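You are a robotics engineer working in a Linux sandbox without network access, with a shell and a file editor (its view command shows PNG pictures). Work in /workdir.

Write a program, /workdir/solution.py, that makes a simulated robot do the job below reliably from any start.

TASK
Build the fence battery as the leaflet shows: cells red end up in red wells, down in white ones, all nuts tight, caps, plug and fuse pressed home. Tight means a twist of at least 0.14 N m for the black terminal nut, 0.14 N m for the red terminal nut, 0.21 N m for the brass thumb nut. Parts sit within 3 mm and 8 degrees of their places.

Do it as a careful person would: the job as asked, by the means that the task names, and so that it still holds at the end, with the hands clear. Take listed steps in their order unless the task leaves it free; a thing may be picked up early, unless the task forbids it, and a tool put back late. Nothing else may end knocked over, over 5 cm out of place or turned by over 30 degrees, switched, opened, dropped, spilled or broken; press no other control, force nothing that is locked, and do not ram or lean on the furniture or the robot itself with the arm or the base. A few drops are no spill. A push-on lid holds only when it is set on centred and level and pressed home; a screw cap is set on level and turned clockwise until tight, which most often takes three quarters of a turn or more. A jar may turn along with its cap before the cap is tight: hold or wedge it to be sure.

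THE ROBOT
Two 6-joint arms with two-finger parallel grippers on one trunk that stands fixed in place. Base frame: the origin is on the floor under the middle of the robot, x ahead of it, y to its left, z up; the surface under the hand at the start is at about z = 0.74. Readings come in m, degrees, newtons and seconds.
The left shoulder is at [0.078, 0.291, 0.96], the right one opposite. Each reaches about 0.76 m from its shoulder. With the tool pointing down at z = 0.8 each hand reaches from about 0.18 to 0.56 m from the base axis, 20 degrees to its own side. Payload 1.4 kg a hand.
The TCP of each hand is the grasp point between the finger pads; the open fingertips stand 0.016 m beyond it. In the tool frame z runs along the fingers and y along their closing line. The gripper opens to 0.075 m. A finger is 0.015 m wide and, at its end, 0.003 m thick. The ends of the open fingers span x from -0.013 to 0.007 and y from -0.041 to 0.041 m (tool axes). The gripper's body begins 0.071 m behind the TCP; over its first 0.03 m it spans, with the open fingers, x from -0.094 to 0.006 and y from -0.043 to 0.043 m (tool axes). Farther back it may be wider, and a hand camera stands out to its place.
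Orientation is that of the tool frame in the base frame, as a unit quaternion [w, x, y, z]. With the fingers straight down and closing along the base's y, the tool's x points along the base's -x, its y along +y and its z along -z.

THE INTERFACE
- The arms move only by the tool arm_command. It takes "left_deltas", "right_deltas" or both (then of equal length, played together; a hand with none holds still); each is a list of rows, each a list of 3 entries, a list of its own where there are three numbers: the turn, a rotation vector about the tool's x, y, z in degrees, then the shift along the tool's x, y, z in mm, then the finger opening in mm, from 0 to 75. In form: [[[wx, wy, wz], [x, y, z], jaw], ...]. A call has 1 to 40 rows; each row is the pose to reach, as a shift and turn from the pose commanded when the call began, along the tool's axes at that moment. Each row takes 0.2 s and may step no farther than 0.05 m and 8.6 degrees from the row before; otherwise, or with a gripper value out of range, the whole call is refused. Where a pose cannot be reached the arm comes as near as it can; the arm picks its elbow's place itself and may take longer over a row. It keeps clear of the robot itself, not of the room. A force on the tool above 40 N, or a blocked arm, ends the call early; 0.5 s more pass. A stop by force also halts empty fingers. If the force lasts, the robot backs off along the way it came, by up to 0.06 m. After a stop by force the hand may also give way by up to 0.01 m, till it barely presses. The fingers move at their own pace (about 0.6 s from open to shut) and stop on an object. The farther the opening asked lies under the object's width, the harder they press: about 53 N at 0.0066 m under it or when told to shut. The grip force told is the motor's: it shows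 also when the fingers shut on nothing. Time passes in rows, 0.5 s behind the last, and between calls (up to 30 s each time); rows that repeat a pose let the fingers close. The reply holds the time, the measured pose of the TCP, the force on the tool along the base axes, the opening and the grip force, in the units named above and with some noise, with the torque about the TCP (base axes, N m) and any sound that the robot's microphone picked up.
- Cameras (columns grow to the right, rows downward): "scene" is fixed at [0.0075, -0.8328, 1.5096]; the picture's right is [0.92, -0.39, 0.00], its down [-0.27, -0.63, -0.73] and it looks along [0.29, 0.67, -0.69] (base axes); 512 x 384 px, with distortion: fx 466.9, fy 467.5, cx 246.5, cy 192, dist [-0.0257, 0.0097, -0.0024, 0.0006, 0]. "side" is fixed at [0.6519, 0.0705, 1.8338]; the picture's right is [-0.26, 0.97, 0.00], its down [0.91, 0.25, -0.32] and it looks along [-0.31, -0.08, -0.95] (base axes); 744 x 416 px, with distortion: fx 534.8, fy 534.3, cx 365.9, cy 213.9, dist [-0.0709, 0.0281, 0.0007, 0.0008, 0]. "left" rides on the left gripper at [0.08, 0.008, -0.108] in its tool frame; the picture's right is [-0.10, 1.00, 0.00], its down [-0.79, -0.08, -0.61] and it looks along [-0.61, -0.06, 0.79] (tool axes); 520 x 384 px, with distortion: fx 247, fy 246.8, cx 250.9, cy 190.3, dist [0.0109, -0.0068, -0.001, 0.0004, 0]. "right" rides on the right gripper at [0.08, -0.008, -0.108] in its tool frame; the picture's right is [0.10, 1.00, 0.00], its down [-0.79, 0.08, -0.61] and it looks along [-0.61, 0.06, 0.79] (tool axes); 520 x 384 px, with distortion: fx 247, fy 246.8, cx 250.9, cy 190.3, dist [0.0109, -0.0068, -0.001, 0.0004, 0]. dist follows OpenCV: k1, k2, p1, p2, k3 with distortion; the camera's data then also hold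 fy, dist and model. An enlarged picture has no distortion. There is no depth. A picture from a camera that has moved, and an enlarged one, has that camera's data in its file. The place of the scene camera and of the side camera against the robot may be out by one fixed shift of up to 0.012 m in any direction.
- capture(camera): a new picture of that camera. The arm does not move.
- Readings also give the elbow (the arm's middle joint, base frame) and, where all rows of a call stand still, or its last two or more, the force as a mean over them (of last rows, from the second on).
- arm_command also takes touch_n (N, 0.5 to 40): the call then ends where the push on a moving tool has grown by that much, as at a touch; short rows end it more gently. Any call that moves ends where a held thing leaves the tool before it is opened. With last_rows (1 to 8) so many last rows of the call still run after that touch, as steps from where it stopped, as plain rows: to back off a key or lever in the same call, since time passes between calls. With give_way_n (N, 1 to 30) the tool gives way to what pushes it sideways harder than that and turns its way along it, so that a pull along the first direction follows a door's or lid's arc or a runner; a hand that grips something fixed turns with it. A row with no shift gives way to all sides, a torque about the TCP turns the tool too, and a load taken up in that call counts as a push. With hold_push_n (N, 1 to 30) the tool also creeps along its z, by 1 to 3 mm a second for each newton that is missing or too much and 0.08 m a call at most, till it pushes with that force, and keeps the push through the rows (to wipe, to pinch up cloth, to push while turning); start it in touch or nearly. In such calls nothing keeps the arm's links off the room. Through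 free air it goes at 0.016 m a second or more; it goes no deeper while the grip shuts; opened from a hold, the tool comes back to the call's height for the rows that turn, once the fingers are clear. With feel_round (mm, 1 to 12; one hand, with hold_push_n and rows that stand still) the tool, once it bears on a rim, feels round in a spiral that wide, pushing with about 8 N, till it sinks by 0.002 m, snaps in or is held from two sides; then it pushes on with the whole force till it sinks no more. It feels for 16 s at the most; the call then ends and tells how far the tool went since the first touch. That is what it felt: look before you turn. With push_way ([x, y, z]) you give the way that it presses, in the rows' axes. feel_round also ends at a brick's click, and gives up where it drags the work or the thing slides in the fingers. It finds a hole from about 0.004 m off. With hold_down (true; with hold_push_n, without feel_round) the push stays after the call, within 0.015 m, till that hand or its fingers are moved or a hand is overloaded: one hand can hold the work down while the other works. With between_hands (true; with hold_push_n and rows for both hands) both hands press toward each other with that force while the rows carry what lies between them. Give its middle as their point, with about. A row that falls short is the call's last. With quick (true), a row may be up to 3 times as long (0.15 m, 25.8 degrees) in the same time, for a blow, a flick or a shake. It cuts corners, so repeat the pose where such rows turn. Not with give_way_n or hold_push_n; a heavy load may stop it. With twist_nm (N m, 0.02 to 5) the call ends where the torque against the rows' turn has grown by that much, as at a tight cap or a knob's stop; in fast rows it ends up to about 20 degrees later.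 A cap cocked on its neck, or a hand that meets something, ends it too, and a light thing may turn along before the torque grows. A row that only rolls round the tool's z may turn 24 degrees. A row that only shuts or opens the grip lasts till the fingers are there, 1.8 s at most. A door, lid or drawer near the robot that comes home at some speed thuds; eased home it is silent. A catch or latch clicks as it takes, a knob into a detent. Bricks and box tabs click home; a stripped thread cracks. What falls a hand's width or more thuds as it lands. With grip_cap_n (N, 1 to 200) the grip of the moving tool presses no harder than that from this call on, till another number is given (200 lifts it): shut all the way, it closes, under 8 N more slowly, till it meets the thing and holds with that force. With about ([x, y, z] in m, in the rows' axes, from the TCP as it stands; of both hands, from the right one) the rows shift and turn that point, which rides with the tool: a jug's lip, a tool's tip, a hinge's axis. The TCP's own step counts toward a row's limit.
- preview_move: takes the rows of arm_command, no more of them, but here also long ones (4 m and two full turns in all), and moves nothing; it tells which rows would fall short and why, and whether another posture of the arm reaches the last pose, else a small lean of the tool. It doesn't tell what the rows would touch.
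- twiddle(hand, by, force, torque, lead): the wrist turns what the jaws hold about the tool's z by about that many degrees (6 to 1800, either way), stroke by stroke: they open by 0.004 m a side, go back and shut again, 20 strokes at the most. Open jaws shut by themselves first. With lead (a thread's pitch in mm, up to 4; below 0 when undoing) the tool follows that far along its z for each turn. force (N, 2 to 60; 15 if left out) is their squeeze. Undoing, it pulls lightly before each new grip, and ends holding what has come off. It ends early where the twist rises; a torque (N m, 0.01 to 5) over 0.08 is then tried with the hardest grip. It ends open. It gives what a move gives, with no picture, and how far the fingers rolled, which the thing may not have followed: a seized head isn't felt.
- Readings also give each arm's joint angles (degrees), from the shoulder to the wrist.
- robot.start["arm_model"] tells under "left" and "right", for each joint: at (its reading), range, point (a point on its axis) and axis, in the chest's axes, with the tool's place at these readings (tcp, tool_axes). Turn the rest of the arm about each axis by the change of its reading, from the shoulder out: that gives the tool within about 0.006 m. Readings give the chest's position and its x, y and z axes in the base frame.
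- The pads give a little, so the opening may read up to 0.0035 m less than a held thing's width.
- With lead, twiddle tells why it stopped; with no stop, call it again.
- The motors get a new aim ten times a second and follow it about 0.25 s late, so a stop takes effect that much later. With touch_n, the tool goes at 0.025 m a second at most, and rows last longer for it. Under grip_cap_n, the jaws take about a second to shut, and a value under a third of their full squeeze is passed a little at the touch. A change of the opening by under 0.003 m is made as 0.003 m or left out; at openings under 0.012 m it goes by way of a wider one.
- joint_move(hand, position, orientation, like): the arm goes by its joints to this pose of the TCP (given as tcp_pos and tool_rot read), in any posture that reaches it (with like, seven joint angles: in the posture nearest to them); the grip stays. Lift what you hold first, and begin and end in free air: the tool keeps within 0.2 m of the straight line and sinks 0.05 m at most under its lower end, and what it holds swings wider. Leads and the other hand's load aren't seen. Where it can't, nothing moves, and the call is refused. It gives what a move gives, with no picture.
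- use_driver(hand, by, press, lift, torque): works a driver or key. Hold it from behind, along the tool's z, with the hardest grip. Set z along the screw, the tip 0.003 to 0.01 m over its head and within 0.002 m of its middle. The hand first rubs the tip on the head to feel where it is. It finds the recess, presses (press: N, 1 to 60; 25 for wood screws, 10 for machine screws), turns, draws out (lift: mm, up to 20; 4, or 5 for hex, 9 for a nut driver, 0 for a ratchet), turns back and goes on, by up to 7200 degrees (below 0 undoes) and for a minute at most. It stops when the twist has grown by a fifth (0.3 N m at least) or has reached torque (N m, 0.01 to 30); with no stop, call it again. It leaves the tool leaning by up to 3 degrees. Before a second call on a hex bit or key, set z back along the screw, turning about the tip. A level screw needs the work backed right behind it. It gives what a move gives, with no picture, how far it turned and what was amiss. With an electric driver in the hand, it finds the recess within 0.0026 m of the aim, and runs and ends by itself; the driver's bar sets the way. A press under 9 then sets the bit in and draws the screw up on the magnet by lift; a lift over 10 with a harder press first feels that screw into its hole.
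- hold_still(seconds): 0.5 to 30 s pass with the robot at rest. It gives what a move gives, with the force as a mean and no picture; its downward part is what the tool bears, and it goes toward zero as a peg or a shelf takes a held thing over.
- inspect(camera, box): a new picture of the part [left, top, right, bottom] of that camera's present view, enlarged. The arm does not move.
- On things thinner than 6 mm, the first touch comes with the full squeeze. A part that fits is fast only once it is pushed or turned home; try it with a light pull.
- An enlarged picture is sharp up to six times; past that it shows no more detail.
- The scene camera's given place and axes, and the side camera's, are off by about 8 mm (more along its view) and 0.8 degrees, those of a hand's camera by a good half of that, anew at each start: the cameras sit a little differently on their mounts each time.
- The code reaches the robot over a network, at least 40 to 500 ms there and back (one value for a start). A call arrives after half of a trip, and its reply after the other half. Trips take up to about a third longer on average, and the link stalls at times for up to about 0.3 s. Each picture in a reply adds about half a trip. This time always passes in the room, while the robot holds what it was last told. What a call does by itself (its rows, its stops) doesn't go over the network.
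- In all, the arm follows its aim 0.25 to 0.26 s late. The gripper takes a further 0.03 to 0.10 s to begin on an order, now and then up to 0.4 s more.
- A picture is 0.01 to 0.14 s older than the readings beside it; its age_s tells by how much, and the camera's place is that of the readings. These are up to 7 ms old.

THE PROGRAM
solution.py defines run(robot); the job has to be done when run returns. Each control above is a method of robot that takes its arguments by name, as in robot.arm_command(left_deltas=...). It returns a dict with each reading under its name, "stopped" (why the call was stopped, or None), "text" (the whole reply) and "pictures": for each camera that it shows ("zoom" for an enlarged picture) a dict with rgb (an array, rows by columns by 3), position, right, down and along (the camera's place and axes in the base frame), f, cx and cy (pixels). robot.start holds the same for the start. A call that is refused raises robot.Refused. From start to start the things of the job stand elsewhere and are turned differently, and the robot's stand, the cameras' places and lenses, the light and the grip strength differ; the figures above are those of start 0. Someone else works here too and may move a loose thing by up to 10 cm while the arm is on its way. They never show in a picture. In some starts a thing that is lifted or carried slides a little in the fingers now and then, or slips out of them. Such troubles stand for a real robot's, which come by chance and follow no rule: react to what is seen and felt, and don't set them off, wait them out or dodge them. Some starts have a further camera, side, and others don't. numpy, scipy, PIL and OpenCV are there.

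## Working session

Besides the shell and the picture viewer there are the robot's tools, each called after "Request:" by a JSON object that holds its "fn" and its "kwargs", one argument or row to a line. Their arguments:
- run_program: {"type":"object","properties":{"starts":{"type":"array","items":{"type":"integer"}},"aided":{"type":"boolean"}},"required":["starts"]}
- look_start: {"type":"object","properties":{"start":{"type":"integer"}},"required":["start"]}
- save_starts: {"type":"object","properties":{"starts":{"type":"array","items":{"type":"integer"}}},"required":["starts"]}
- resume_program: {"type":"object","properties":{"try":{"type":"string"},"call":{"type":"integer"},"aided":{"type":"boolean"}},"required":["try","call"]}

Start 0 reads:
time: 0.0
left_tcp_pos: [0.2962, 0.1524, 1.0267]
left_tool_rot: [-0.004, 0.003, 1.0, -0.005]
left_force: [-0.2, 1.2, -0.5]
left_ft_torque: [-0.02, -0.02, 0.01]
left_opening: 0.075
left_gripper_force: 0.0
left_joint angles: [27.5, 10.9, 0.0, 82.0, 87.2, 89.3, 27.1]
left_elbow: [0.122, 0.2679, 1.2191]
right_tcp_pos: [0.2548, -0.0877, 1.0142]
right_tool_rot: [-0.007, -0.007, 1.0, 0.002]
right_force: [0.5, -0.8, 0.1]
right_ft_torque: [0.04, 0.0, -0.01]
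right_opening: 0.075
right_gripper_force: 0.1
right_joint angles: [41.4, 11.4, 0.0, 84.3, 84.8, 89.4, 40.6]
right_elbow: [0.114, -0.252, 1.2189]
chest position: [0.0, -0.0, 0.9602]
chest axes: [[1.0, 0.0004, 0.0], [-0.0004, 1.0, 0.0], [0.0, 0.0, 1.0]]
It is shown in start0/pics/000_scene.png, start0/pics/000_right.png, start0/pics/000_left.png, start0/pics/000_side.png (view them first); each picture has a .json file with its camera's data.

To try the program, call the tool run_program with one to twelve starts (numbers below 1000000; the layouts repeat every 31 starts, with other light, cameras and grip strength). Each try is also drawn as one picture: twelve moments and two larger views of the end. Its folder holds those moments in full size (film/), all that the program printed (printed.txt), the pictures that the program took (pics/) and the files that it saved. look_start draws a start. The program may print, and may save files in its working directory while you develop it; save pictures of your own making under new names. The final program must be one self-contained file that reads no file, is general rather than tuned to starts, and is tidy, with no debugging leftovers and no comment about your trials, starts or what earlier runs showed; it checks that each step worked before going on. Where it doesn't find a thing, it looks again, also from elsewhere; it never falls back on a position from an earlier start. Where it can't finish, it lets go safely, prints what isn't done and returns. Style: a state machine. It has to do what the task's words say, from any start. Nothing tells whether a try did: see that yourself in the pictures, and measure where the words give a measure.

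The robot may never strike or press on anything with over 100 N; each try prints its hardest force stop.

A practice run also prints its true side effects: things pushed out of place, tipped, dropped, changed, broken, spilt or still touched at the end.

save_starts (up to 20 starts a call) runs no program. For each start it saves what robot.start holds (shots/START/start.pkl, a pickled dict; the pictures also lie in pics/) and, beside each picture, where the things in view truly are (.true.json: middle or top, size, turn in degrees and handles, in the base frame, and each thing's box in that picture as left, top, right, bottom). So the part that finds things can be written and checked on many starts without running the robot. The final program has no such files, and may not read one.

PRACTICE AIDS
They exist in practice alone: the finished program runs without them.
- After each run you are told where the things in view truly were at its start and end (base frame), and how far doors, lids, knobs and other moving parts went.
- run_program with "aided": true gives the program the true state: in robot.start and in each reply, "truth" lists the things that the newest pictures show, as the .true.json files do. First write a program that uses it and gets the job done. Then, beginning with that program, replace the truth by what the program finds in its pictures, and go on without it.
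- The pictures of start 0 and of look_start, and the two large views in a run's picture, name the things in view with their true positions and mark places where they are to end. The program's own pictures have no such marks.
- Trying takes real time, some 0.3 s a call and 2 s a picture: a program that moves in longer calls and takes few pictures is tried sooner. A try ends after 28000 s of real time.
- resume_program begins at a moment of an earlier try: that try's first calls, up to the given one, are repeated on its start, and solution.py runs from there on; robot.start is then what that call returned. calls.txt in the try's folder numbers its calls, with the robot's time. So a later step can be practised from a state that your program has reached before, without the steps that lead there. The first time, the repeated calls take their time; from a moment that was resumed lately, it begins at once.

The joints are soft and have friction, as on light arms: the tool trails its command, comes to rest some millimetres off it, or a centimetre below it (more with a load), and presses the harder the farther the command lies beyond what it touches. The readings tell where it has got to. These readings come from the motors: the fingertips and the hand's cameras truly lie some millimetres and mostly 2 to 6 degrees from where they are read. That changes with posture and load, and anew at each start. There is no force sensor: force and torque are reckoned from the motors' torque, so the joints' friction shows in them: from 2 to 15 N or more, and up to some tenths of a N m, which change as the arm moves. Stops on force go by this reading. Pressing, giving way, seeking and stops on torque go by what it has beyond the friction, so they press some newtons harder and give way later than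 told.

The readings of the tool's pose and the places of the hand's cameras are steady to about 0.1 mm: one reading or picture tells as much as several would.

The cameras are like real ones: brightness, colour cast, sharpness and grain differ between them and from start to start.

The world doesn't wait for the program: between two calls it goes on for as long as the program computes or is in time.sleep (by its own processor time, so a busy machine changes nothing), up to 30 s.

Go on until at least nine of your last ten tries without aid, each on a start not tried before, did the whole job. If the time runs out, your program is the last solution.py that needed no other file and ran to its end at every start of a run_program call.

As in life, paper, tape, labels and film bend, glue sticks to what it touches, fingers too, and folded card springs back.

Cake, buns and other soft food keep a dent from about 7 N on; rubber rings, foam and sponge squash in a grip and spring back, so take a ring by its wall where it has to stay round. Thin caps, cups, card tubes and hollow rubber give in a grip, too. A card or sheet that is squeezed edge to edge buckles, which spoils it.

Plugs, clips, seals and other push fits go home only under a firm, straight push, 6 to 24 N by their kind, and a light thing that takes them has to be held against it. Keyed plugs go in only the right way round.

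```bash
cd /workdir; ls -laR . | head -60; nproc; free -g; python3 -V; python3 -c "import cv2, scipy, numpy; print(cv2.__version__, scipy.__version__, numpy.__version__)"
```

```text
.:
total 16
drwxr-xr-x  4 agent agent 4096 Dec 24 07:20 .
drwxr-xr-x 22 root  root  4096 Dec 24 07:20 ..
drwxr-xr-x  2 agent agent 4096 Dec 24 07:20 pics
drwxr-xr-x  3 agent agent 4096 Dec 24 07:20 start0

./pics:
total 8
drwxr-xr-x 2 agent agent 4096 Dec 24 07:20 .
drwxr-xr-x 4 agent agent 4096 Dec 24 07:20 ..

./start0:
total 12
drwxr-xr-x 3 agent agent 4096 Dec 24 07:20 .
drwxr-xr-x 4 agent agent 4096 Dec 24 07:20 ..
drwxr-xr-x 2 agent agent 4096 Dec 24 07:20 pics

./start0/pics:
total 1472
drwxr-xr-x 2 agent agent   4096 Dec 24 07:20 .
drwxr-xr-x 3 agent agent   4096 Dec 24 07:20 ..
-rw-r--r-- 1 agent agent    276 Jan  1  1970 000_left.json
-rw-r--r-- 1 agent agent 315893 Jan  1  1970 000_left.png
-rw-r--r-- 1 agent agent    276 Jan  1  1970 000_right.json
-rw-r--r-- 1 agent agent 304710 Jan  1  1970 000_right.png
-rw-r--r-- 1 agent agent    277 Jan  1  1970 000_scene.json
-rw-r--r-- 1 agent agent 379648 Jan  1  1970 000_scene.png
-rw-r--r-- 1 agent agent    274 Jan  1  1970 000_side.json
-rw-r--r-- 1 agent agent 475021 Jan  1  1970 000_side.png
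2
               total        used        free      shared  buff/cache   available
Mem:               3           0           3           0           0           3
Swap:              0           0           0
Python 3.13.15
4.12.0 1.16.1 2.3.5
```

View /workdir/start0/pics/000_scene.png

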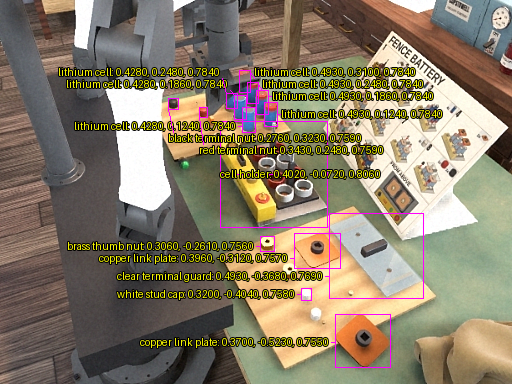

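View /workdir/start0/pics/000_side.png

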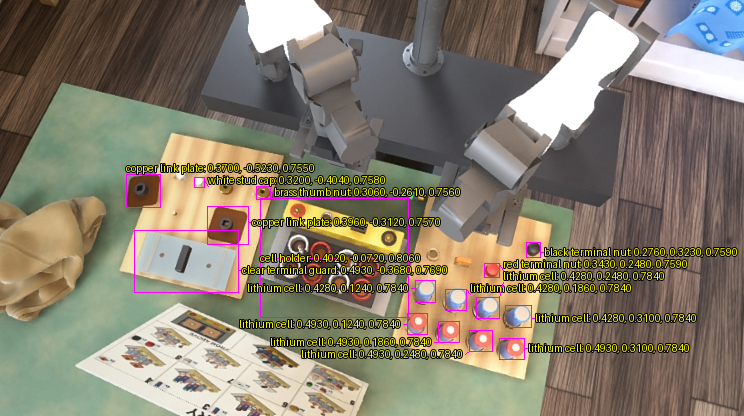

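View /workdir/start0/pics/000_left.png

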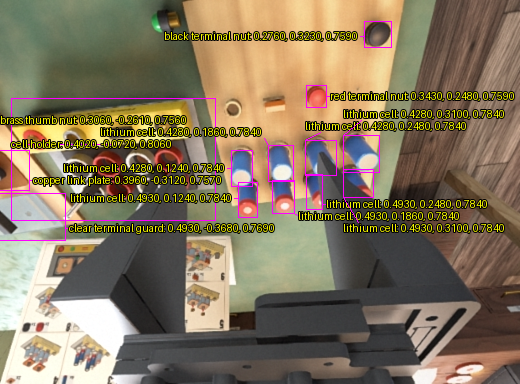

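View /workdir/start0/pics/000_right.png

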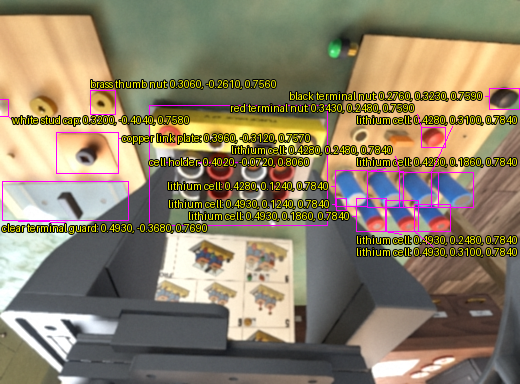

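Request:
{"fn": "save_starts", "kwargs": {
  "starts": [0,1,2,3,4,5,6,7,8,9,10,11,12,13,14,15,16,17,18,19]
}}

```text
shots/0: start.pkl, pics/000_scene.true.json, pics/000_right.true.json, pics/000_left.true.json, pics/000_side.true.json
shots/1: start.pkl, pics/000_scene.true.json, pics/000_right.true.json, pics/000_left.true.json, pics/000_side.true.json
shots/2: start.pkl, pics/000_scene.true.json, pics/000_right.true.json, pics/000_left.true.json, pics/000_side.true.json
shots/3: start.pkl, pics/000_scene.true.json, pics/000_right.true.json, pics/000_left.true.json, pics/000_side.true.json
shots/4: start.pkl, pics/000_scene.true.json, pics/000_right.true.json, pics/000_left.true.json, pics/000_side.true.json
shots/5: start.pkl, pics/000_scene.true.json, pics/000_right.true.json, pics/000_left.true.json, pics/000_side.true.json
shots/6: start.pkl, pics/000_scene.true.json, pics/000_right.true.json, pics/000_left.true.json, pics/000_side.true.json
shots/7: start.pkl, pics/000_scene.true.json, pics/000_right.true.json, pics/000_left.true.json, pics/000_side.true.json
shots/8: start.pkl, pics/000_scene.true.json, pics/000_right.true.json, pics/000_left.true.json, pics/000_side.true.json
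shots/9: start.pkl, pics/000_scene.true.json, pics/000_right.true.json, pics/000_left.true.json, pics/000_side.true.json
shots/10: start.pkl, pics/000_scene.true.json, pics/000_right.true.json, pics/000_left.true.json, pics/000_side.true.json
shots/11: start.pkl, pics/000_scene.true.json, pics/000_right.true.json, pics/000_left.true.json, pics/000_side.true.json
shots/12: start.pkl, pics/000_scene.true.json, pics/000_right.true.json, pics/000_left.true.json, pics/000_side.true.json
shots/13: start.pkl, pics/000_scene.true.json, pics/000_right.true.json, pics/000_left.true.json, pics/000_side.true.json
shots/14: start.pkl, pics/000_scene.true.json, pics/000_right.true.json, pics/000_left.true.json, pics/000_side.true.json
shots/15: start.pkl, pics/000_scene.true.json, pics/000_right.true.json, pics/000_left.true.json, pics/000_side.true.json
shots/16: start.pkl, pics/000_scene.true.json, pics/000_right.true.json, pics/000_left.true.json, pics/000_side.true.json
shots/17: start.pkl, pics/000_scene.true.json, pics/000_right.true.json, pics/000_left.true.json, pics/000_side.true.json
shots/18: start.pkl, pics/000_scene.true.json, pics/000_right.true.json, pics/000_left.true.json, pics/000_side.true.json
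shots/19: start.pkl, pics/000_scene.true.json, pics/000_right.true.json, pics/000_left.true.json, pics/000_side.true.json
```

```bash
cd /workdir; cat start0/pics/*.json; echo; ls; ls -R shots | head -40
```

```text
{"position": [0.2176, 0.1616, 1.1353], "right": [0.1042, 0.9945, -0.011], "down": [0.7911, -0.0761, 0.607], "along": [0.6028, -0.0719, -0.7946], "f": 247.0, "cx": 250.9, "cy": 190.3, "fy": 246.8, "dist": [0.0109, -0.0068, -0.001, 0.0004, 0], "model": "radial", "age_s": 0.024}{"position": [0.1765, -0.0964, 1.1235], "right": [-0.1103, 0.9939, 0.003], "down": [0.7945, 0.0864, 0.6011], "along": [0.5972, 0.0687, -0.7991], "f": 247.0, "cx": 250.9, "cy": 190.3, "fy": 246.8, "dist": [0.0109, -0.0068, -0.001, 0.0004, 0], "model": "radial", "age_s": 0.043}{"position": [0.0075, -0.8328, 1.5096], "right": [0.919, -0.3943, 0.0], "down": [-0.2706, -0.6306, -0.7274], "along": [0.2868, 0.6684, -0.6863], "f": 466.9, "cx": 246.5, "cy": 192.0, "fy": 467.5, "dist": [-0.0257, 0.0097, -0.0024, 0.0006, 0], "model": "radial", "age_s": 0.037}{"position": [0.6519, 0.0705, 1.8338], "right": [-0.261, 0.9653, 0.0], "down": [0.9145, 0.2473, -0.3201], "along": [-0.309, -0.0836, -0.9474], "f": 534.8, "cx": 365.9, "cy": 213.9, "fy": 534.3, "dist": [-0.0709, 0.0281, 0.0007, 0.0008, 0], "model": "radial", "age_s": 0.046}
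pics
shots
start0
shots:
0
1
10
11
12
13
14
15
16
17
18
19
2
3
4
5
6
7
8
9

shots/0:
pics
start.pkl

shots/0/pics:
000_left.json
000_left.png
000_left.true.json
000_right.json
000_right.png
000_right.true.json
000_scene.json
000_scene.png
000_scene.true.json
000_side.json
000_side.png
000_side.true.json
```

Request:
{"fn": "save_starts", "kwargs": {
  "starts": [20,21,22,23,24,25,26,27,28,29,30]
}}

```text
shots/20: start.pkl, pics/000_scene.true.json, pics/000_right.true.json, pics/000_left.true.json, pics/000_side.true.json
shots/21: start.pkl, pics/000_scene.true.json, pics/000_right.true.json, pics/000_left.true.json, pics/000_side.true.json
shots/22: start.pkl, pics/000_scene.true.json, pics/000_right.true.json, pics/000_left.true.json, pics/000_side.true.json
shots/23: start.pkl, pics/000_scene.true.json, pics/000_right.true.json, pics/000_left.true.json, pics/000_side.true.json
shots/24: start.pkl, pics/000_scene.true.json, pics/000_right.true.json, pics/000_left.true.json, pics/000_side.true.json
shots/25: start.pkl, pics/000_scene.true.json, pics/000_right.true.json, pics/000_left.true.json, pics/000_side.true.json
shots/26: start.pkl, pics/000_scene.true.json, pics/000_right.true.json, pics/000_left.true.json, pics/000_side.true.json
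shots/27: start.pkl, pics/000_scene.true.json, pics/000_right.true.json, pics/000_left.true.json, pics/000_side.true.json
shots/28: start.pkl, pics/000_scene.true.json, pics/000_right.true.json, pics/000_left.true.json, pics/000_side.true.json
shots/29: start.pkl, pics/000_scene.true.json, pics/000_right.true.json, pics/000_left.true.json, pics/000_side.true.json
shots/30: start.pkl, pics/000_scene.true.json, pics/000_right.true.json, pics/000_left.true.json, pics/000_side.true.json
```

```bash
cd /workdir; python3 -c "
import pickle,json
s=pickle.load(open('shots/0/start.pkl','rb'))
for k,v in s.items():
    if k=='pictures':
        for c,p in v.items(): print(c,{a:(b if a!='rgb' else b.shape) for a,b in p.items()})
    else: print(k,':',v)
"; cat shots/0/pics/000_side.true.json
```

```text
stopped : None
text : time: 0.0
left_tcp_pos: [0.2962, 0.1524, 1.0267]
left_tool_rot: [-0.004, 0.003, 1.0, -0.005]
left_force: [-0.2, 1.2, -0.5]
left_ft_torque: [-0.02, -0.02, 0.01]
left_opening: 0.075
left_gripper_force: 0.0
left_joint angles: [27.5, 10.9, 0.0, 82.0, 87.2, 89.3, 27.1]
left_elbow: [0.122, 0.2679, 1.2191]
right_tcp_pos: [0.2548, -0.0877, 1.0142]
right_tool_rot: [-0.007, -0.007, 1.0, 0.002]
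right_force: [0.5, -0.8, 0.1]
right_ft_torque: [0.04, 0.0, -0.01]
right_opening: 0.075
right_gripper_force: 0.1
right_joint angles: [41.4, 11.4, 0.0, 84.3, 84.8, 89.4, 40.6]
right_elbow: [0.114, -0.252, 1.2189]
chest position: [0.0, -0.0, 0.9602]
chest axes: [[1.0, 0.0004, 0.0], [-0.0004, 1.0, 0.0], [0.0, 0.0, 1.0]]
time : 0.0
left_tcp_pos : [0.2962, 0.1524, 1.0267]
left_tool_rot : [-0.004, 0.003, 1.0, -0.005]
left_force : [-0.2, 1.2, -0.5]
left_ft_torque : [-0.02, -0.02, 0.01]
left_opening : 0.075
left_gripper_force : 0.0
left_joint angles : [27.5, 10.9, 0.0, 82.0, 87.2, 89.3, 27.1]
left_elbow : [0.122, 0.2679, 1.2191]
right_tcp_pos : [0.2548, -0.0877, 1.0142]
right_tool_rot : [-0.007, -0.007, 1.0, 0.002]
right_force : [0.5, -0.8, 0.1]
right_ft_torque : [0.04, 0.0, -0.01]
right_opening : 0.075
right_gripper_force : 0.1
right_joint angles : [41.4, 11.4, 0.0, 84.3, 84.8, 89.4, 40.6]
right_elbow : [0.114, -0.252, 1.2189]
chest position : [0.0, -0.0, 0.9602]
chest axes : [[1.0, 0.0004, 0.0], [-0.0004, 1.0, 0.0], [0.0, 0.0, 1.0]]
scene {'position': array([ 0.0075, -0.8328,  1.5096]), 'right': array([ 0.919 , -0.3943,  0.    ]), 'down': array([-0.2706, -0.6306, -0.7274]), 'along': array([ 0.2868,  0.6684, -0.6863]), 'f': 466.9, 'cx': 246.5, 'cy': 192.0, 'fy': 467.5, 'dist': array([-0.0257,  0.0097, -0.0024,  0.0006,  0.    ]), 'model': 'radial', 'age_s': 0.037, 'rgb': (384, 512, 3)}
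right {'position': array([ 0.1765, -0.0964,  1.1235]), 'right': array([-0.1103,  0.9939,  0.003 ]), 'down': array([0.7945, 0.0864, 0.6011]), 'along': array([ 0.5972,  0.0687, -0.7991]), 'f': 247.0, 'cx': 250.9, 'cy': 190.3, 'fy': 246.8, 'dist': array([ 0.0109, -0.0068, -0.001 ,  0.0004,  0.    ]), 'model': 'radial', 'age_s': 0.043, 'rgb': (384, 520, 3)}
left {'position': array([0.2176, 0.1616, 1.1353]), 'right': array([ 0.1042,  0.9945, -0.011 ]), 'down': array([ 0.7911, -0.0761,  0.607 ]), 'along': array([ 0.6028, -0.0719, -0.7946]), 'f': 247.0, 'cx': 250.9, 'cy': 190.3, 'fy': 246.8, 'dist': array([ 0.0109, -0.0068, -0.001 ,  0.0004,  0.    ]), 'model': 'radial', 'age_s': 0.024, 'rgb': (384, 520, 3)}
side {'position': array([0.6519, 0.0705, 1.8338]), 'right': array([-0.261 ,  0.9653,  0.    ]), 'down': array([ 0.9145,  0.2473, -0.3201]), 'along': array([-0.309 , -0.0836, -0.9474]), 'f': 534.8, 'cx': 365.9, 'cy': 213.9, 'fy': 534.3, 'dist': array([-0.0709,  0.0281,  0.0007,  0.0008,  0.    ]), 'model': 'radial', 'age_s': 0.046, 'rgb': (416, 744, 3)}
arm_model : {'left': {'at': [27.48, 10.86, 0.0, 82.05, 87.21, 89.32, 27.14], 'range': [[-148.0, 173.0], [-88.0, 118.0], [0.0, 0.0], [2.0, 175.0], [-88.0, 88.0], [2.0, 178.0], [-118.0, 118.0]], 'point': [[0.06, 0.3, -0.0409], [0.0777, 0.2907, 0.0], [0.0777, 0.2907, 0.0], [0.1219, 0.2678, 0.2593], [0.3416, 0.1535, 0.3068], [0.3766, 0.1353, 0.2327], [0.3413, 0.1532, 0.1975]], 'axis': [[0.0, 0.0, -1.0], [0.4615, 0.8871, 0.0], [0.0, 0.0, 0.0], [0.4615, 0.8871, 0.0], [0.4615, 0.8871, 0.0], [0.8871, -0.4615, -0.002], [0.0073, 0.0096, 0.9999]], 'slides': [False, False, False, False, False, False, False], 'tcp': [0.2963, 0.1522, 0.0668], 'tool_axes': [[-1.0, 0.006, 0.0072], [0.006, 0.9999, -0.0097], [-0.0073, -0.0096, -0.9999]]}, 'right':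 {'at': [41.38, 11.41, 0.0, 84.35, 84.76, 89.35, 40.59], 'range': [[-148.0, 173.0], [-88.0, 118.0], [0.0, 0.0], [2.0, 175.0], [-88.0, 88.0], [2.0, 178.0], [-118.0, 118.0]], 'point': [[0.06, -0.3, -0.0409], [0.075, -0.2868, 0.0], [0.075, -0.2868, 0.0], [0.1142, -0.2522, 0.2588], [0.3016, -0.0871, 0.2939], [0.3308, -0.0615, 0.2195], [0.3006, -0.0875, 0.1846]], 'axis': [[0.0, 0.0, 1.0], [-0.661, 0.7504, 0.0], [0.0, 0.0, 0.0], [-0.661, 0.7504, 0.0], [-0.661, 0.7504, 0.0], [-0.7503, -0.661, 0.0091], [-0.0143, 0.0024, -0.9999]], 'slides': [False, False, False, False, False, False, False], 'tcp': [0.2548, -0.0878, 0.0542], 'tool_axes': [[-0.9998, -0.0138, 0.0143], [-0.0137, 0.9999, 0.0026], [-0.0143, 0.0024, -0.9999]]}}
{"time_s": 0.0, "things": [{"name": "cell holder", "centre": [0.402, -0.072, 0.806], "size": [0.27, 0.17, 0.131], "yaw": -92.0, "tilt": 0, "foot_top_z": [0.74, 0.871], "box": [260, 198, 408, 317]}, {"name": "lithium cell", "centre": [0.493, 0.124, 0.784], "size": [0.032, 0.032, 0.07], "yaw": -90.0, "tilt": 0, "foot_top_z": [0.749, 0.819], "box": [407, 313, 427, 334]}, {"name": "lithium cell", "centre": [0.428, 0.124, 0.784], "size": [0.032, 0.032, 0.07], "yaw": 90.0, "tilt": 180, "foot_top_z": [0.749, 0.819], "box": [415, 280, 435, 302]}, {"name": "lithium cell", "centre": [0.493, 0.186, 0.784], "size": [0.032, 0.032, 0.07], "yaw": -90.0, "tilt": 0, "foot_top_z": [0.749, 0.819], "box": [438, 321, 459, 342]}, {"name": "lithium cell", "centre": [0.428, 0.186, 0.784], "size": [0.032, 0.032, 0.07], "yaw": 90.0, "tilt": 180, "foot_top_z": [0.749, 0.819], "box": [445, 289, 466, 310]}, {"name": "lithium cell", "centre": [0.493, 0.248, 0.784], "size": [0.032, 0.032, 0.07], "yaw": -90.0, "tilt": 0, "foot_top_z": [0.749, 0.819], "box": [469, 330, 492, 351]}, {"name": "lithium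 cell", "centre": [0.428, 0.248, 0.784], "size": [0.032, 0.032, 0.07], "yaw": 90.0, "tilt": 180, "foot_top_z": [0.749, 0.819], "box": [476, 297, 499, 318]}, {"name": "lithium cell", "centre": [0.493, 0.31, 0.784], "size": [0.032, 0.032, 0.07], "yaw": -90.0, "tilt": 0, "foot_top_z": [0.749, 0.819], "box": [499, 338, 524, 359]}, {"name": "lithium cell", "centre": [0.428, 0.31, 0.784], "size": [0.032, 0.032, 0.07], "yaw": 90.0, "tilt": 180, "foot_top_z": [0.749, 0.819], "box": [505, 305, 531, 327]}, {"name": "copper link plate", "centre": [0.396, -0.312, 0.757], "size": [0.074, 0.074, 0.016], "yaw": -87.0, "tilt": 0, "foot_top_z": [0.749, 0.765], "box": [207, 206, 248, 244]}, {"name": "copper link plate", "centre": [0.37, -0.523, 0.755], "size": [0.074, 0.074, 0.016], "yaw": -162.0, "tilt": 9, "foot_top_z": [0.739, 0.77], "box": [126, 174, 160, 207]}, {"name": "clear terminal guard", "centre": [0.493, -0.368, 0.769], "size": [0.2, 0.088, 0.024], "yaw": -87.0, "tilt": 0, "foot_top_z": [0.757, 0.781], "box": [134, 230, 238, 292]}, {"name": "black terminal nut", "centre": [0.276, 0.323, 0.759], "size": [0.027, 0.027, 0.021], "yaw": -156.0, "tilt": 0, "foot_top_z": [0.749, 0.77], "box": [526, 242, 540, 257]}, {"name": "red terminal nut", "centre": [0.343, 0.248, 0.759], "size": [0.027, 0.027, 0.021], "yaw": -90.0, "tilt": 0, "foot_top_z": [0.749, 0.77], "box": [484, 263, 499, 277]}, {"name": "brass thumb nut", "centre": [0.306, -0.261, 0.756], "size": [0.028, 0.028, 0.014], "yaw": 15.0, "tilt": 0, "foot_top_z": [0.749, 0.763], "box": [256, 186, 270, 199]}, {"name": "white stud cap", "centre": [0.32, -0.404, 0.758], "size": [0.018, 0.018, 0.018], "yaw": -87.0, "tilt": 0, "foot_top_z": [0.749, 0.767], "box": [194, 177, 204, 187]}]}
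```

```bash
cd /workdir; cat > showtruth.py <<'E'
import json,glob,sys,os
def things(s):
    T={}
    for f in sorted(glob.glob(f'shots/{s}/pics/*.true.json')):
        for t in json.load(open(f))['things']:
            T[(t['name'],tuple(t['centre']))]=t
    return list(T.values())
if __name__=='__main__':
  for s in sys.argv[1:]:
    print('start',s, [os.path.basename(f) for f in glob.glob(f'shots/{s}/pics/*.png')])
    for t in sorted(things(s),key=lambda t:(t['name'],t['centre'][1])):
        print('  ',t['name'],t['centre'],t['size'],t['yaw'],t['tilt'],t['foot_top_z'],{k:v for k,v in t.items() if k not in('name','centre','size','yaw','tilt','foot_top_z','box')})
E
python3 showtruth.py 0 1 2 3
```

```text
start 0 ['000_scene.png', '000_left.png', '000_right.png', '000_side.png']
   black terminal nut [0.276, 0.323, 0.759] [0.027, 0.027, 0.021] -156.0 0 [0.749, 0.77] {}
   brass thumb nut [0.306, -0.261, 0.756] [0.028, 0.028, 0.014] 15.0 0 [0.749, 0.763] {}
   cell holder [0.402, -0.072, 0.806] [0.27, 0.17, 0.131] -92.0 0 [0.74, 0.871] {}
   clear terminal guard [0.493, -0.368, 0.769] [0.2, 0.088, 0.024] -87.0 0 [0.757, 0.781] {}
   copper link plate [0.37, -0.523, 0.755] [0.074, 0.074, 0.016] -162.0 9 [0.739, 0.77] {}
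   copper link plate [0.396, -0.312, 0.757] [0.074, 0.074, 0.016] -87.0 0 [0.749, 0.765] {}
   lithium cell [0.493, 0.124, 0.784] [0.032, 0.032, 0.07] -90.0 0 [0.749, 0.819] {}
   lithium cell [0.428, 0.124, 0.784] [0.032, 0.032, 0.07] 90.0 180 [0.749, 0.819] {}
   lithium cell [0.493, 0.186, 0.784] [0.032, 0.032, 0.07] -90.0 0 [0.749, 0.819] {}
   lithium cell [0.428, 0.186, 0.784] [0.032, 0.032, 0.07] 90.0 180 [0.749, 0.819] {}
   lithium cell [0.493, 0.248, 0.784] [0.032, 0.032, 0.07] -90.0 0 [0.749, 0.819] {}
   lithium cell [0.428, 0.248, 0.784] [0.032, 0.032, 0.07] 90.0 180 [0.749, 0.819] {}
   lithium cell [0.493, 0.31, 0.784] [0.032, 0.032, 0.07] -90.0 0 [0.749, 0.819] {}
   lithium cell [0.428, 0.31, 0.784] [0.032, 0.032, 0.07] 90.0 180 [0.749, 0.819] {}
   red terminal nut [0.343, 0.248, 0.759] [0.027, 0.027, 0.021] -90.0 0 [0.749, 0.77] {}
   white stud cap [0.32, -0.404, 0.758] [0.018, 0.018, 0.018] -87.0 0 [0.749, 0.767] {}
start 1 ['000_scene.png', '000_left.png', '000_right.png', '000_side.png']
   black terminal nut [0.309, 0.234, 0.759] [0.027, 0.027, 0.021] 78.0 0 [0.749, 0.77] {}
   brass thumb nut [0.313, -0.384, 0.756] [0.028, 0.028, 0.014] -90.0 0 [0.749, 0.763] {}
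   cell holder [0.36, -0.178, 0.806] [0.27, 0.17, 0.131] -88.0 0 [0.74, 0.871] {}
   clear terminal guard [0.518, -0.522, 0.767] [0.2, 0.088, 0.024] -106.0 3 [0.749, 0.786] {}
   copper link plate [0.393, -0.54, 0.757] [0.074, 0.074, 0.016] -90.0 0 [0.749, 0.765] {}
   copper link plate [0.393, -0.42, 0.757] [0.074, 0.074, 0.016] -90.0 0 [0.749, 0.765] {}
   lithium cell [0.504, 0.021, 0.784] [0.032, 0.032, 0.07] -92.0 0 [0.749, 0.819] {}
   lithium cell [0.439, 0.023, 0.784] [0.032, 0.032, 0.07] 88.0 180 [0.749, 0.819] {}
   lithium cell [0.505, 0.083, 0.784] [0.032, 0.032, 0.07] -92.0 0 [0.749, 0.819] {}
   lithium cell [0.44, 0.085, 0.784] [0.032, 0.032, 0.07] 88.0 180 [0.749, 0.819] {}
   lithium cell [0.507, 0.145, 0.784] [0.032, 0.032, 0.07] -92.0 0 [0.749, 0.819] {}
   lithium cell [0.442, 0.147, 0.784] [0.032, 0.032, 0.07] 88.0 180 [0.749, 0.819] {}
   lithium cell [0.509, 0.207, 0.784] [0.032, 0.032, 0.07] -92.0 0 [0.749, 0.819] {}
   lithium cell [0.444, 0.208, 0.784] [0.032, 0.032, 0.07] 88.0 180 [0.749, 0.819] {}
   red terminal nut [0.357, 0.149, 0.759] [0.027, 0.027, 0.021] -92.0 0 [0.749, 0.77] {}
   white stud cap [0.275, -0.57, 0.758] [0.018, 0.018, 0.018] 171.0 0 [0.749, 0.767] {}
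start 2 ['000_scene.png', '000_left.png', '000_right.png', '000_side.png']
   black terminal nut [0.491, 0.311, 0.759] [0.027, 0.027, 0.021] -91.0 0 [0.749, 0.77] {}
   brass thumb nut [0.452, -0.285, 0.756] [0.028, 0.028, 0.014] 136.0 0 [0.749, 0.763] {}
   cell holder [0.534, -0.084, 0.806] [0.27, 0.17, 0.131] -91.0 0 [0.74, 0.871] {}
   clear terminal guard [0.687, -0.441, 0.768] [0.2, 0.088, 0.024] 72.0 4 [0.749, 0.786] {}
   copper link plate [0.552, -0.458, 0.757] [0.074, 0.074, 0.016] -88.0 0 [0.749, 0.765] {}
   copper link plate [0.548, -0.338, 0.757] [0.074, 0.074, 0.016] -88.0 0 [0.749, 0.765] {}
   lithium cell [0.637, 0.122, 0.784] [0.032, 0.032, 0.07] -91.0 0 [0.749, 0.819] {}
   lithium cell [0.572, 0.123, 0.784] [0.032, 0.032, 0.07] 89.0 180 [0.749, 0.819] {}
   lithium cell [0.638, 0.184, 0.784] [0.032, 0.032, 0.07] -91.0 0 [0.749, 0.819] {}
   lithium cell [0.573, 0.185, 0.784] [0.032, 0.032, 0.07] 89.0 180 [0.749, 0.819] {}
   lithium cell [0.639, 0.246, 0.784] [0.032, 0.032, 0.07] -91.0 0 [0.749, 0.819] {}
   lithium cell [0.574, 0.247, 0.784] [0.032, 0.032, 0.07] 89.0 180 [0.749, 0.819] {}
   lithium cell [0.64, 0.308, 0.784] [0.032, 0.032, 0.07] -91.0 0 [0.749, 0.819] {}
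   lithium cell [0.576, 0.309, 0.784] [0.032, 0.032, 0.07] 89.0 180 [0.749, 0.819] {}
   red terminal nut [0.489, 0.249, 0.759] [0.027, 0.027, 0.021] -91.0 0 [0.749, 0.77] {}
   white stud cap [0.444, -0.457, 0.758] [0.018, 0.018, 0.018] 129.0 0 [0.749, 0.767] {}
start 3 ['000_scene.png', '000_left.png', '000_right.png', '000_side.png']
   black terminal nut [0.469, 0.37, 0.759] [0.027, 0.027, 0.021] -123.0 0 [0.749, 0.77] {}
   brass thumb nut [0.463, -0.234, 0.756] [0.028, 0.028, 0.014] -90.0 0 [0.749, 0.763] {}
   cell holder [0.499, -0.034, 0.806] [0.27, 0.17, 0.131] -91.0 0 [0.74, 0.871] {}
   clear terminal guard [0.638, -0.33, 0.769] [0.2, 0.088, 0.024] -90.0 0 [0.757, 0.781] {}
   copper link plate [0.543, -0.39, 0.757] [0.074, 0.074, 0.016] -90.0 0 [0.749, 0.765] {}
   copper link plate [0.543, -0.27, 0.757] [0.074, 0.074, 0.016] -90.0 0 [0.749, 0.765] {}
   lithium cell [0.646, 0.172, 0.784] [0.032, 0.032, 0.07] -91.0 0 [0.749, 0.819] {}
   lithium cell [0.581, 0.173, 0.784] [0.032, 0.032, 0.07] 89.0 180 [0.749, 0.819] {}
   lithium cell [0.647, 0.234, 0.784] [0.032, 0.032, 0.07] -91.0 0 [0.749, 0.819] {}
   lithium cell [0.582, 0.235, 0.784] [0.032, 0.032, 0.07] 89.0 180 [0.749, 0.819] {}
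   lithium cell [0.649, 0.295, 0.784] [0.032, 0.032, 0.07] -91.0 0 [0.749, 0.819] {}
   lithium cell [0.584, 0.297, 0.784] [0.032, 0.032, 0.07] 89.0 180 [0.749, 0.819] {}
   lithium cell [0.65, 0.357, 0.784] [0.032, 0.032, 0.07] -91.0 0 [0.749, 0.819] {}
   lithium cell [0.585, 0.359, 0.784] [0.032, 0.032, 0.07] 89.0 180 [0.749, 0.819] {}
   red terminal nut [0.499, 0.299, 0.759] [0.027, 0.027, 0.021] -91.0 0 [0.749, 0.77] {}
   white stud cap [0.464, -0.393, 0.758] [0.018, 0.018, 0.018] 75.0 0 [0.749, 0.767] {}
```

```bash
cd /workdir; mkdir -p v; python3 -c "
import cv2,numpy as np
for c in ['scene','side','left','right']:
    im=cv2.imread(f'shots/0/pics/000_{c}.png'); cv2.imwrite(f'v/{c}0.png',cv2.resize(im,None,fx=2.5,fy=2.5,interpolation=cv2.INTER_CUBIC))
"
```

```text
(no output)
```

View /workdir/v/scene0.png

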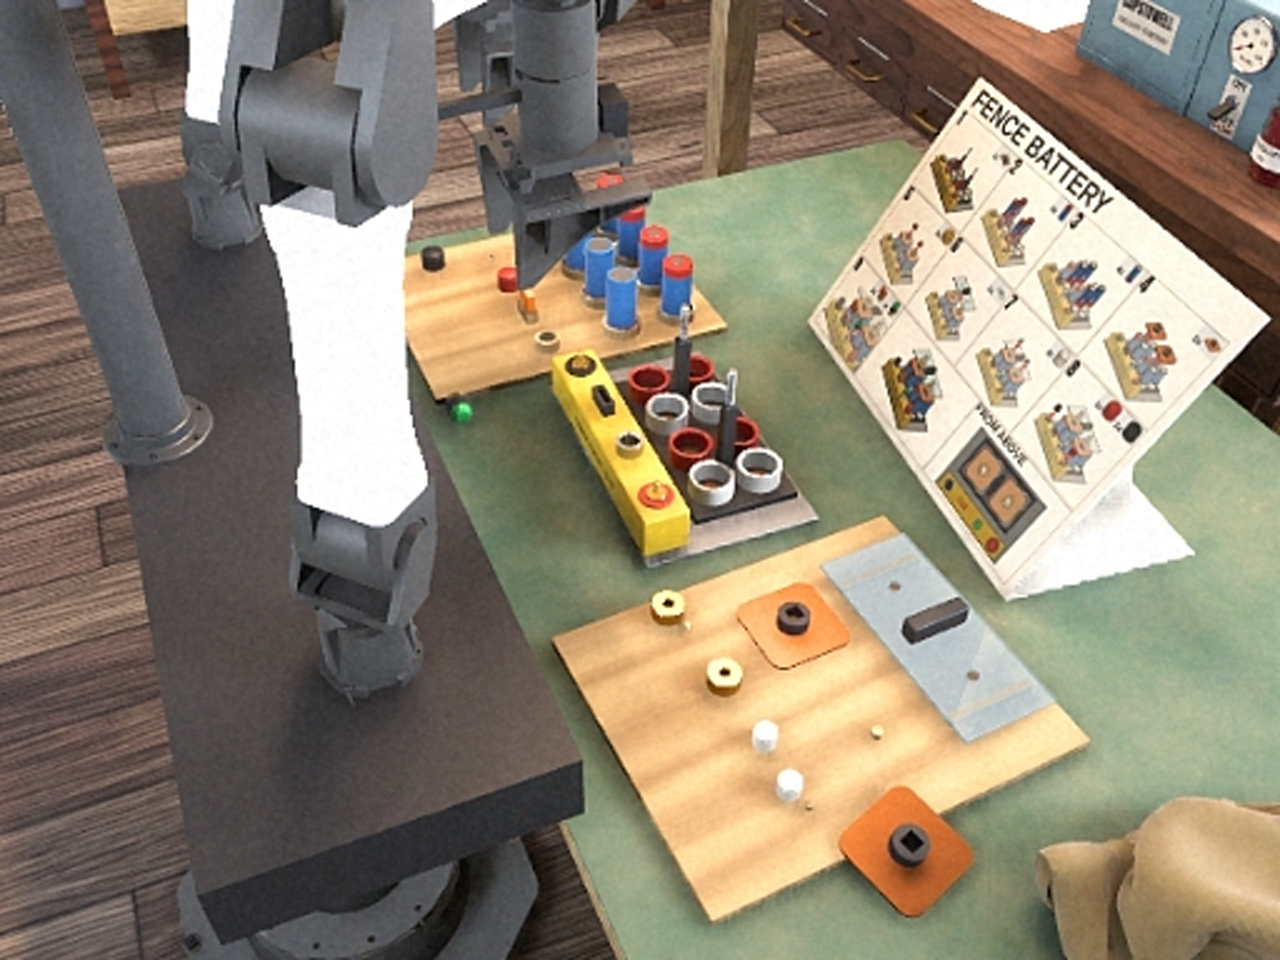

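View /workdir/v/side0.png

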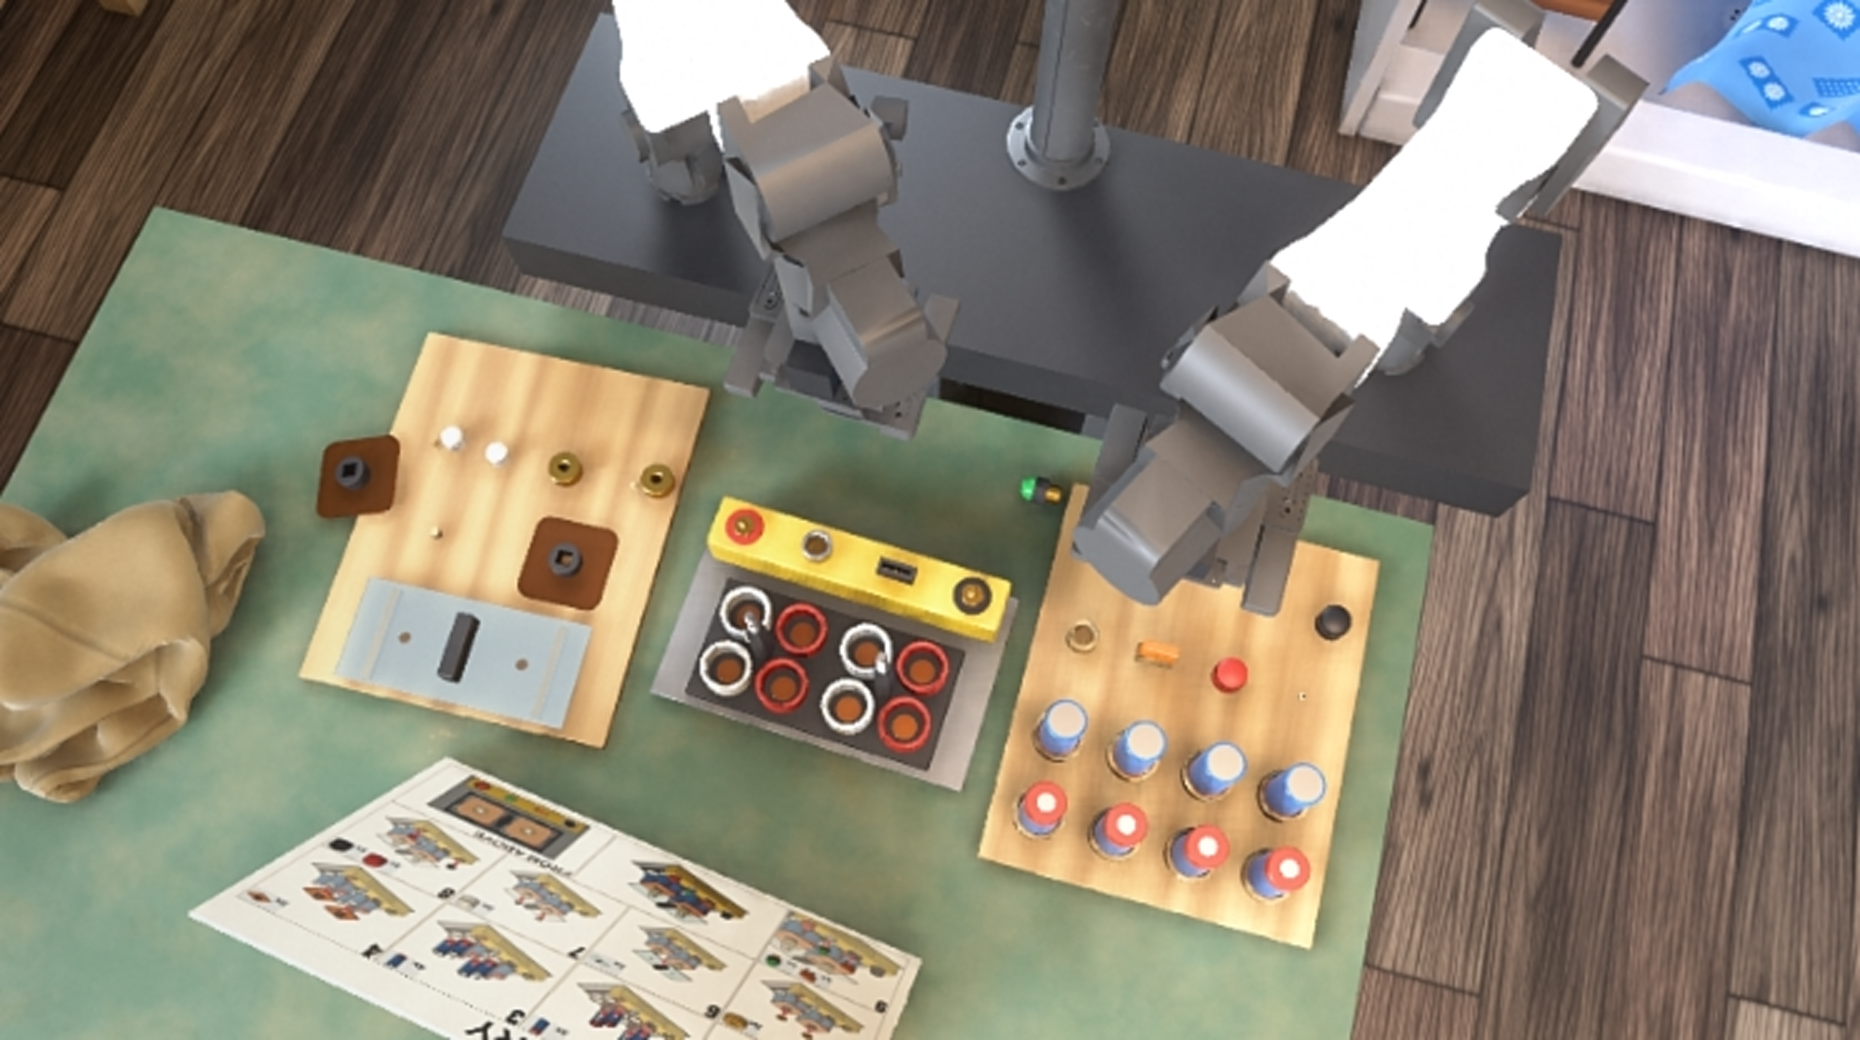

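```bash
cd /workdir; cat > solution.py <<'E'
import numpy as np
def run(robot):
    for b in ([320,25,512,245],[330,30,430,130],[390,60,490,160],[320,100,420,200],[390,130,490,230],[210,115,330,230],[150,60,300,180],[215,205,440,375]):
        r=robot.inspect(camera='scene',box=b)
        print({k:(v if k!='rgb' else v.shape) for k,v in r['pictures']['zoom'].items()})
        print(r['text'])
    for b in ([255,190,410,320],[390,180,560,380],[110,125,290,305],[70,295,380,416],[395,180,440,215],[445,245,480,275]):
        r=robot.inspect(camera='side',box=b)
        print({k:(v if k!='rgb' else v.shape) for k,v in r['pictures']['zoom'].items()})
E
```

```text
(no output)
```

Request:
{"fn": "run_program", "kwargs": {
  "starts": [0],
  "aided": true
}}

```text
start 0: the program ran to its end; ended at 4 s after 14 calls; force stops 0; side effects: none; picture: runs/003_start0/film.png
truly, at the start (base frame, m): cell holder middle [0.402, -0.072, 0.806], turned -92.0 degrees; lithium cell middle [0.493, 0.124, 0.784], turned -90.0 degrees; lithium cell middle [0.428, 0.124, 0.784], turned 90.0 degrees; lithium cell middle [0.493, 0.186, 0.784], turned -90.0 degrees; lithium cell middle [0.428, 0.186, 0.784], turned 90.0 degrees; lithium cell middle [0.493, 0.248, 0.784], turned -90.0 degrees; lithium cell middle [0.428, 0.248, 0.784], turned 90.0 degrees; lithium cell middle [0.493, 0.31, 0.784], turned -90.0 degrees; lithium cell middle [0.428, 0.31, 0.784], turned 90.0 degrees; copper link plate middle [0.396, -0.312, 0.757], turned -87.0 degrees; copper link plate middle [0.37, -0.523, 0.755], turned -162.0 degrees; clear terminal guard middle [0.493, -0.368, 0.769], turned -87.0 degrees; black terminal nut middle [0.276, 0.323, 0.759], turned -156.0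 degrees; red terminal nut middle [0.343, 0.248, 0.759], turned -90.0 degrees; brass thumb nut middle [0.306, -0.261, 0.756], turned 15.0 degrees; white stud cap middle [0.32, -0.404, 0.758], turned -87.0 degrees
truly, at the end (base frame, m): cell holder middle [0.402, -0.072, 0.806], turned -92.0 degrees; lithium cell middle [0.493, 0.124, 0.784], turned -90.0 degrees; lithium cell middle [0.428, 0.124, 0.784], turned 90.0 degrees; lithium cell middle [0.493, 0.186, 0.784], turned -90.0 degrees; lithium cell middle [0.428, 0.186, 0.784], turned 90.0 degrees; lithium cell middle [0.493, 0.248, 0.784], turned -90.0 degrees; lithium cell middle [0.428, 0.248, 0.784], turned 90.0 degrees; lithium cell middle [0.493, 0.31, 0.784], turned -90.0 degrees; lithium cell middle [0.428, 0.31, 0.784], turned 90.0 degrees; copper link plate middle [0.396, -0.312, 0.757], turned -87.0 degrees; copper link plate middle [0.37, -0.523, 0.755], turned -162.0 degrees; clear terminal guard middle [0.493, -0.368, 0.769], turned -87.0 degrees; black terminal nut middle [0.276, 0.323, 0.759], turned -156.0 degrees; red terminal nut middle [0.343, 0.248, 0.759], turned -90.0 degrees; brass thumb nut middle [0.306, -0.261, 0.756], turned 15.0 degrees; white stud cap middle [0.32, -0.404, 0.758], turned -87.0 degrees
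mes; it has an f, cx and cy of its own
{'position': array([ 0.0075, -0.8328,  1.5096]), 'right': array([ 0.919 , -0.3943,  0.    ]), 'down': array([-0.2706, -0.6306, -0.7274]), 'along': array([ 0.2868,  0.6684, -0.6863]), 'f': 1559.9, 'cx': 177.3, 'cy': 256.8, 'age_s': 0.036, 'rgb': (384, 512, 3)}
3.34 times; it has an f, cx and cy of its own
{'position': array([ 0.0075, -0.8328,  1.5096]), 'right': array([ 0.919 , -0.3943,  0.    ]), 'down': array([-0.2706, -0.6306, -0.7274]), 'along': array([ 0.2868,  0.6684, -0.6863]), 'f': 1494.2, 'cx': 325.0, 'cy': 422.1, 'age_s': 0.026, 'rgb': (384, 512, 3)}
3.20 times; it has an f, cx and cy of its own
{'position': array([ 0.0075, -0.8328,  1.5096]), 'right': array([ 0.919 , -0.3943,  0.    ]), 'down': array([-0.2706, -0.6306, -0.7274]), 'along': array([ 0.2868,  0.6684, -0.6863]), 'f': 1043.8, 'cx': 73.3, 'cy': -29.1, 'age_s': 0.049, 'rgb': (384, 512, 3)}
2.24 times; it has an f, cx and cy of its own
{'position': array([0.6519, 0.0705, 1.8338]), 'right': array([-0.261 ,  0.9653,  0.    ]), 'down': array([ 0.9145,  0.2473, -0.3201]), 'along': array([-0.309 , -0.0836, -0.9474]), 'f': 1704.9, 'cx': 479.3, 'cy': 76.5, 'age_s': 0.047, 'rgb': (417, 744, 3)}
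{'position': array([0.6519, 0.0705, 1.8338]), 'right': array([-0.261 ,  0.9653,  0.    ]), 'down': array([ 0.9145,  0.2473, -0.3201]), 'along': array([-0.309 , -0.0836, -0.9474]), 'f': 1099.2, 'cx': 144.9, 'cy': 70.3, 'age_s': 0.047, 'rgb': (417, 744, 3)}
{'position': array([0.6519, 0.0705, 1.8338]), 'right': array([-0.261 ,  0.9653,  0.    ]), 'down': array([ 0.9145,  0.2473, -0.3201]), 'along': array([-0.309 , -0.0836, -0.9474]), 'f': 1215.3, 'cx': 754.5, 'cy': 206.1, 'age_s': 0.036, 'rgb': (417, 744, 3)}
{'position': array([0.6519, 0.0705, 1.8338]), 'right': array([-0.261 ,  0.9653,  0.    ]), 'down': array([ 0.9145,  0.2473, -0.3201]), 'along': array([-0.309 , -0.0836, -0.9474]), 'f': 1248.4, 'cx': 710.7, 'cy': -105.8, 'age_s': 0.036, 'rgb': (417, 744, 3)}
{'position': array([0.6519, 0.0705, 1.8338]), 'right': array([-0.261 ,  0.9653,  0.    ]), 'down': array([ 0.9145,  0.2473, -0.3201]), 'along': array([-0.309 , -0.0836, -0.9474]), 'f': 6347.2, 'cx': -241.2, 'cy': 403.5, 'age_s': 0.036, 'rgb': (417, 744, 3)}
{'position': array([0.6519, 0.0705, 1.8338]), 'right': array([-0.261 ,  0.9653,  0.    ]), 'down': array([ 0.9145,  0.2473, -0.3201]), 'along': array([-0.309 , -0.0836, -0.9474]), 'f': 7377.9, 'cx': -964.3, 'cy': -430.1, 'age_s': 0.049, 'rgb': (417, 744, 3)}
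```

```bash
cd /workdir; ls -R runs | head -60; cat runs/003_start0/calls.txt; python3 -c "
import cv2,glob,numpy as np
fs=sorted(glob.glob('runs/003_start0/pics/*zoom*.png'));print(fs)
ims=[cv2.imread(f) for f in fs]
cv2.imwrite('v/a.png',cv2.resize(np.vstack([np.hstack(ims[1:3]),np.hstack(ims[3:5])]),None,fx=1.6,fy=1.6,interpolation=cv2.INTER_CUBIC))
"
```

```text
runs:
003_start0

runs/003_start0:
calls.txt
film
film.png
pics
printed.txt
solution.py

runs/003_start0/film:
00_0s.png
01_0s.png
02_0s.png
03_0s.png
04_0s.png
05_0s.png
06_4s.png
07_4s.png
08_4s.png
09_4s.png
10_4s.png
11_4s.png

runs/003_start0/pics:
000_left.json
000_left.png
000_right.json
000_right.png
000_scene.json
000_scene.png
000_side.json
000_side.png
001_zoom.json
001_zoom.png
002_zoom.json
002_zoom.png
003_zoom.json
003_zoom.png
004_zoom.json
004_zoom.png
005_zoom.json
005_zoom.png
006_zoom.json
006_zoom.png
007_zoom.json
007_zoom.png
008_zoom.json
008_zoom.png
009_zoom.json
009_zoom.png
010_zoom.json
010_zoom.png
011_zoom.json
011_zoom.png
012_zoom.json
012_zoom.png
013_zoom.json
013_zoom.png
1 0.1 s inspect
2 0.4 s inspect
3 0.7 s inspect
4 1.0 s inspect
5 1.3 s inspect
6 1.6 s inspect
7 1.9 s inspect
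8 2.2 s inspect
9 2.5 s inspect
10 2.8 s inspect
11 3.1 s inspect
12 3.4 s inspect
13 3.7 s inspect
14 3.9 s inspect
['runs/003_start0/pics/001_zoom.png', 'runs/003_start0/pics/002_zoom.png', 'runs/003_start0/pics/003_zoom.png', 'runs/003_start0/pics/004_zoom.png', 'runs/003_start0/pics/005_zoom.png', 'runs/003_start0/pics/006_zoom.png', 'runs/003_start0/pics/007_zoom.png', 'runs/003_start0/pics/008_zoom.png', 'runs/003_start0/pics/009_zoom.png', 'runs/003_start0/pics/010_zoom.png', 'runs/003_start0/pics/011_zoom.png', 'runs/003_start0/pics/012_zoom.png', 'runs/003_start0/pics/013_zoom.png', 'runs/003_start0/pics/014_zoom.png']
```

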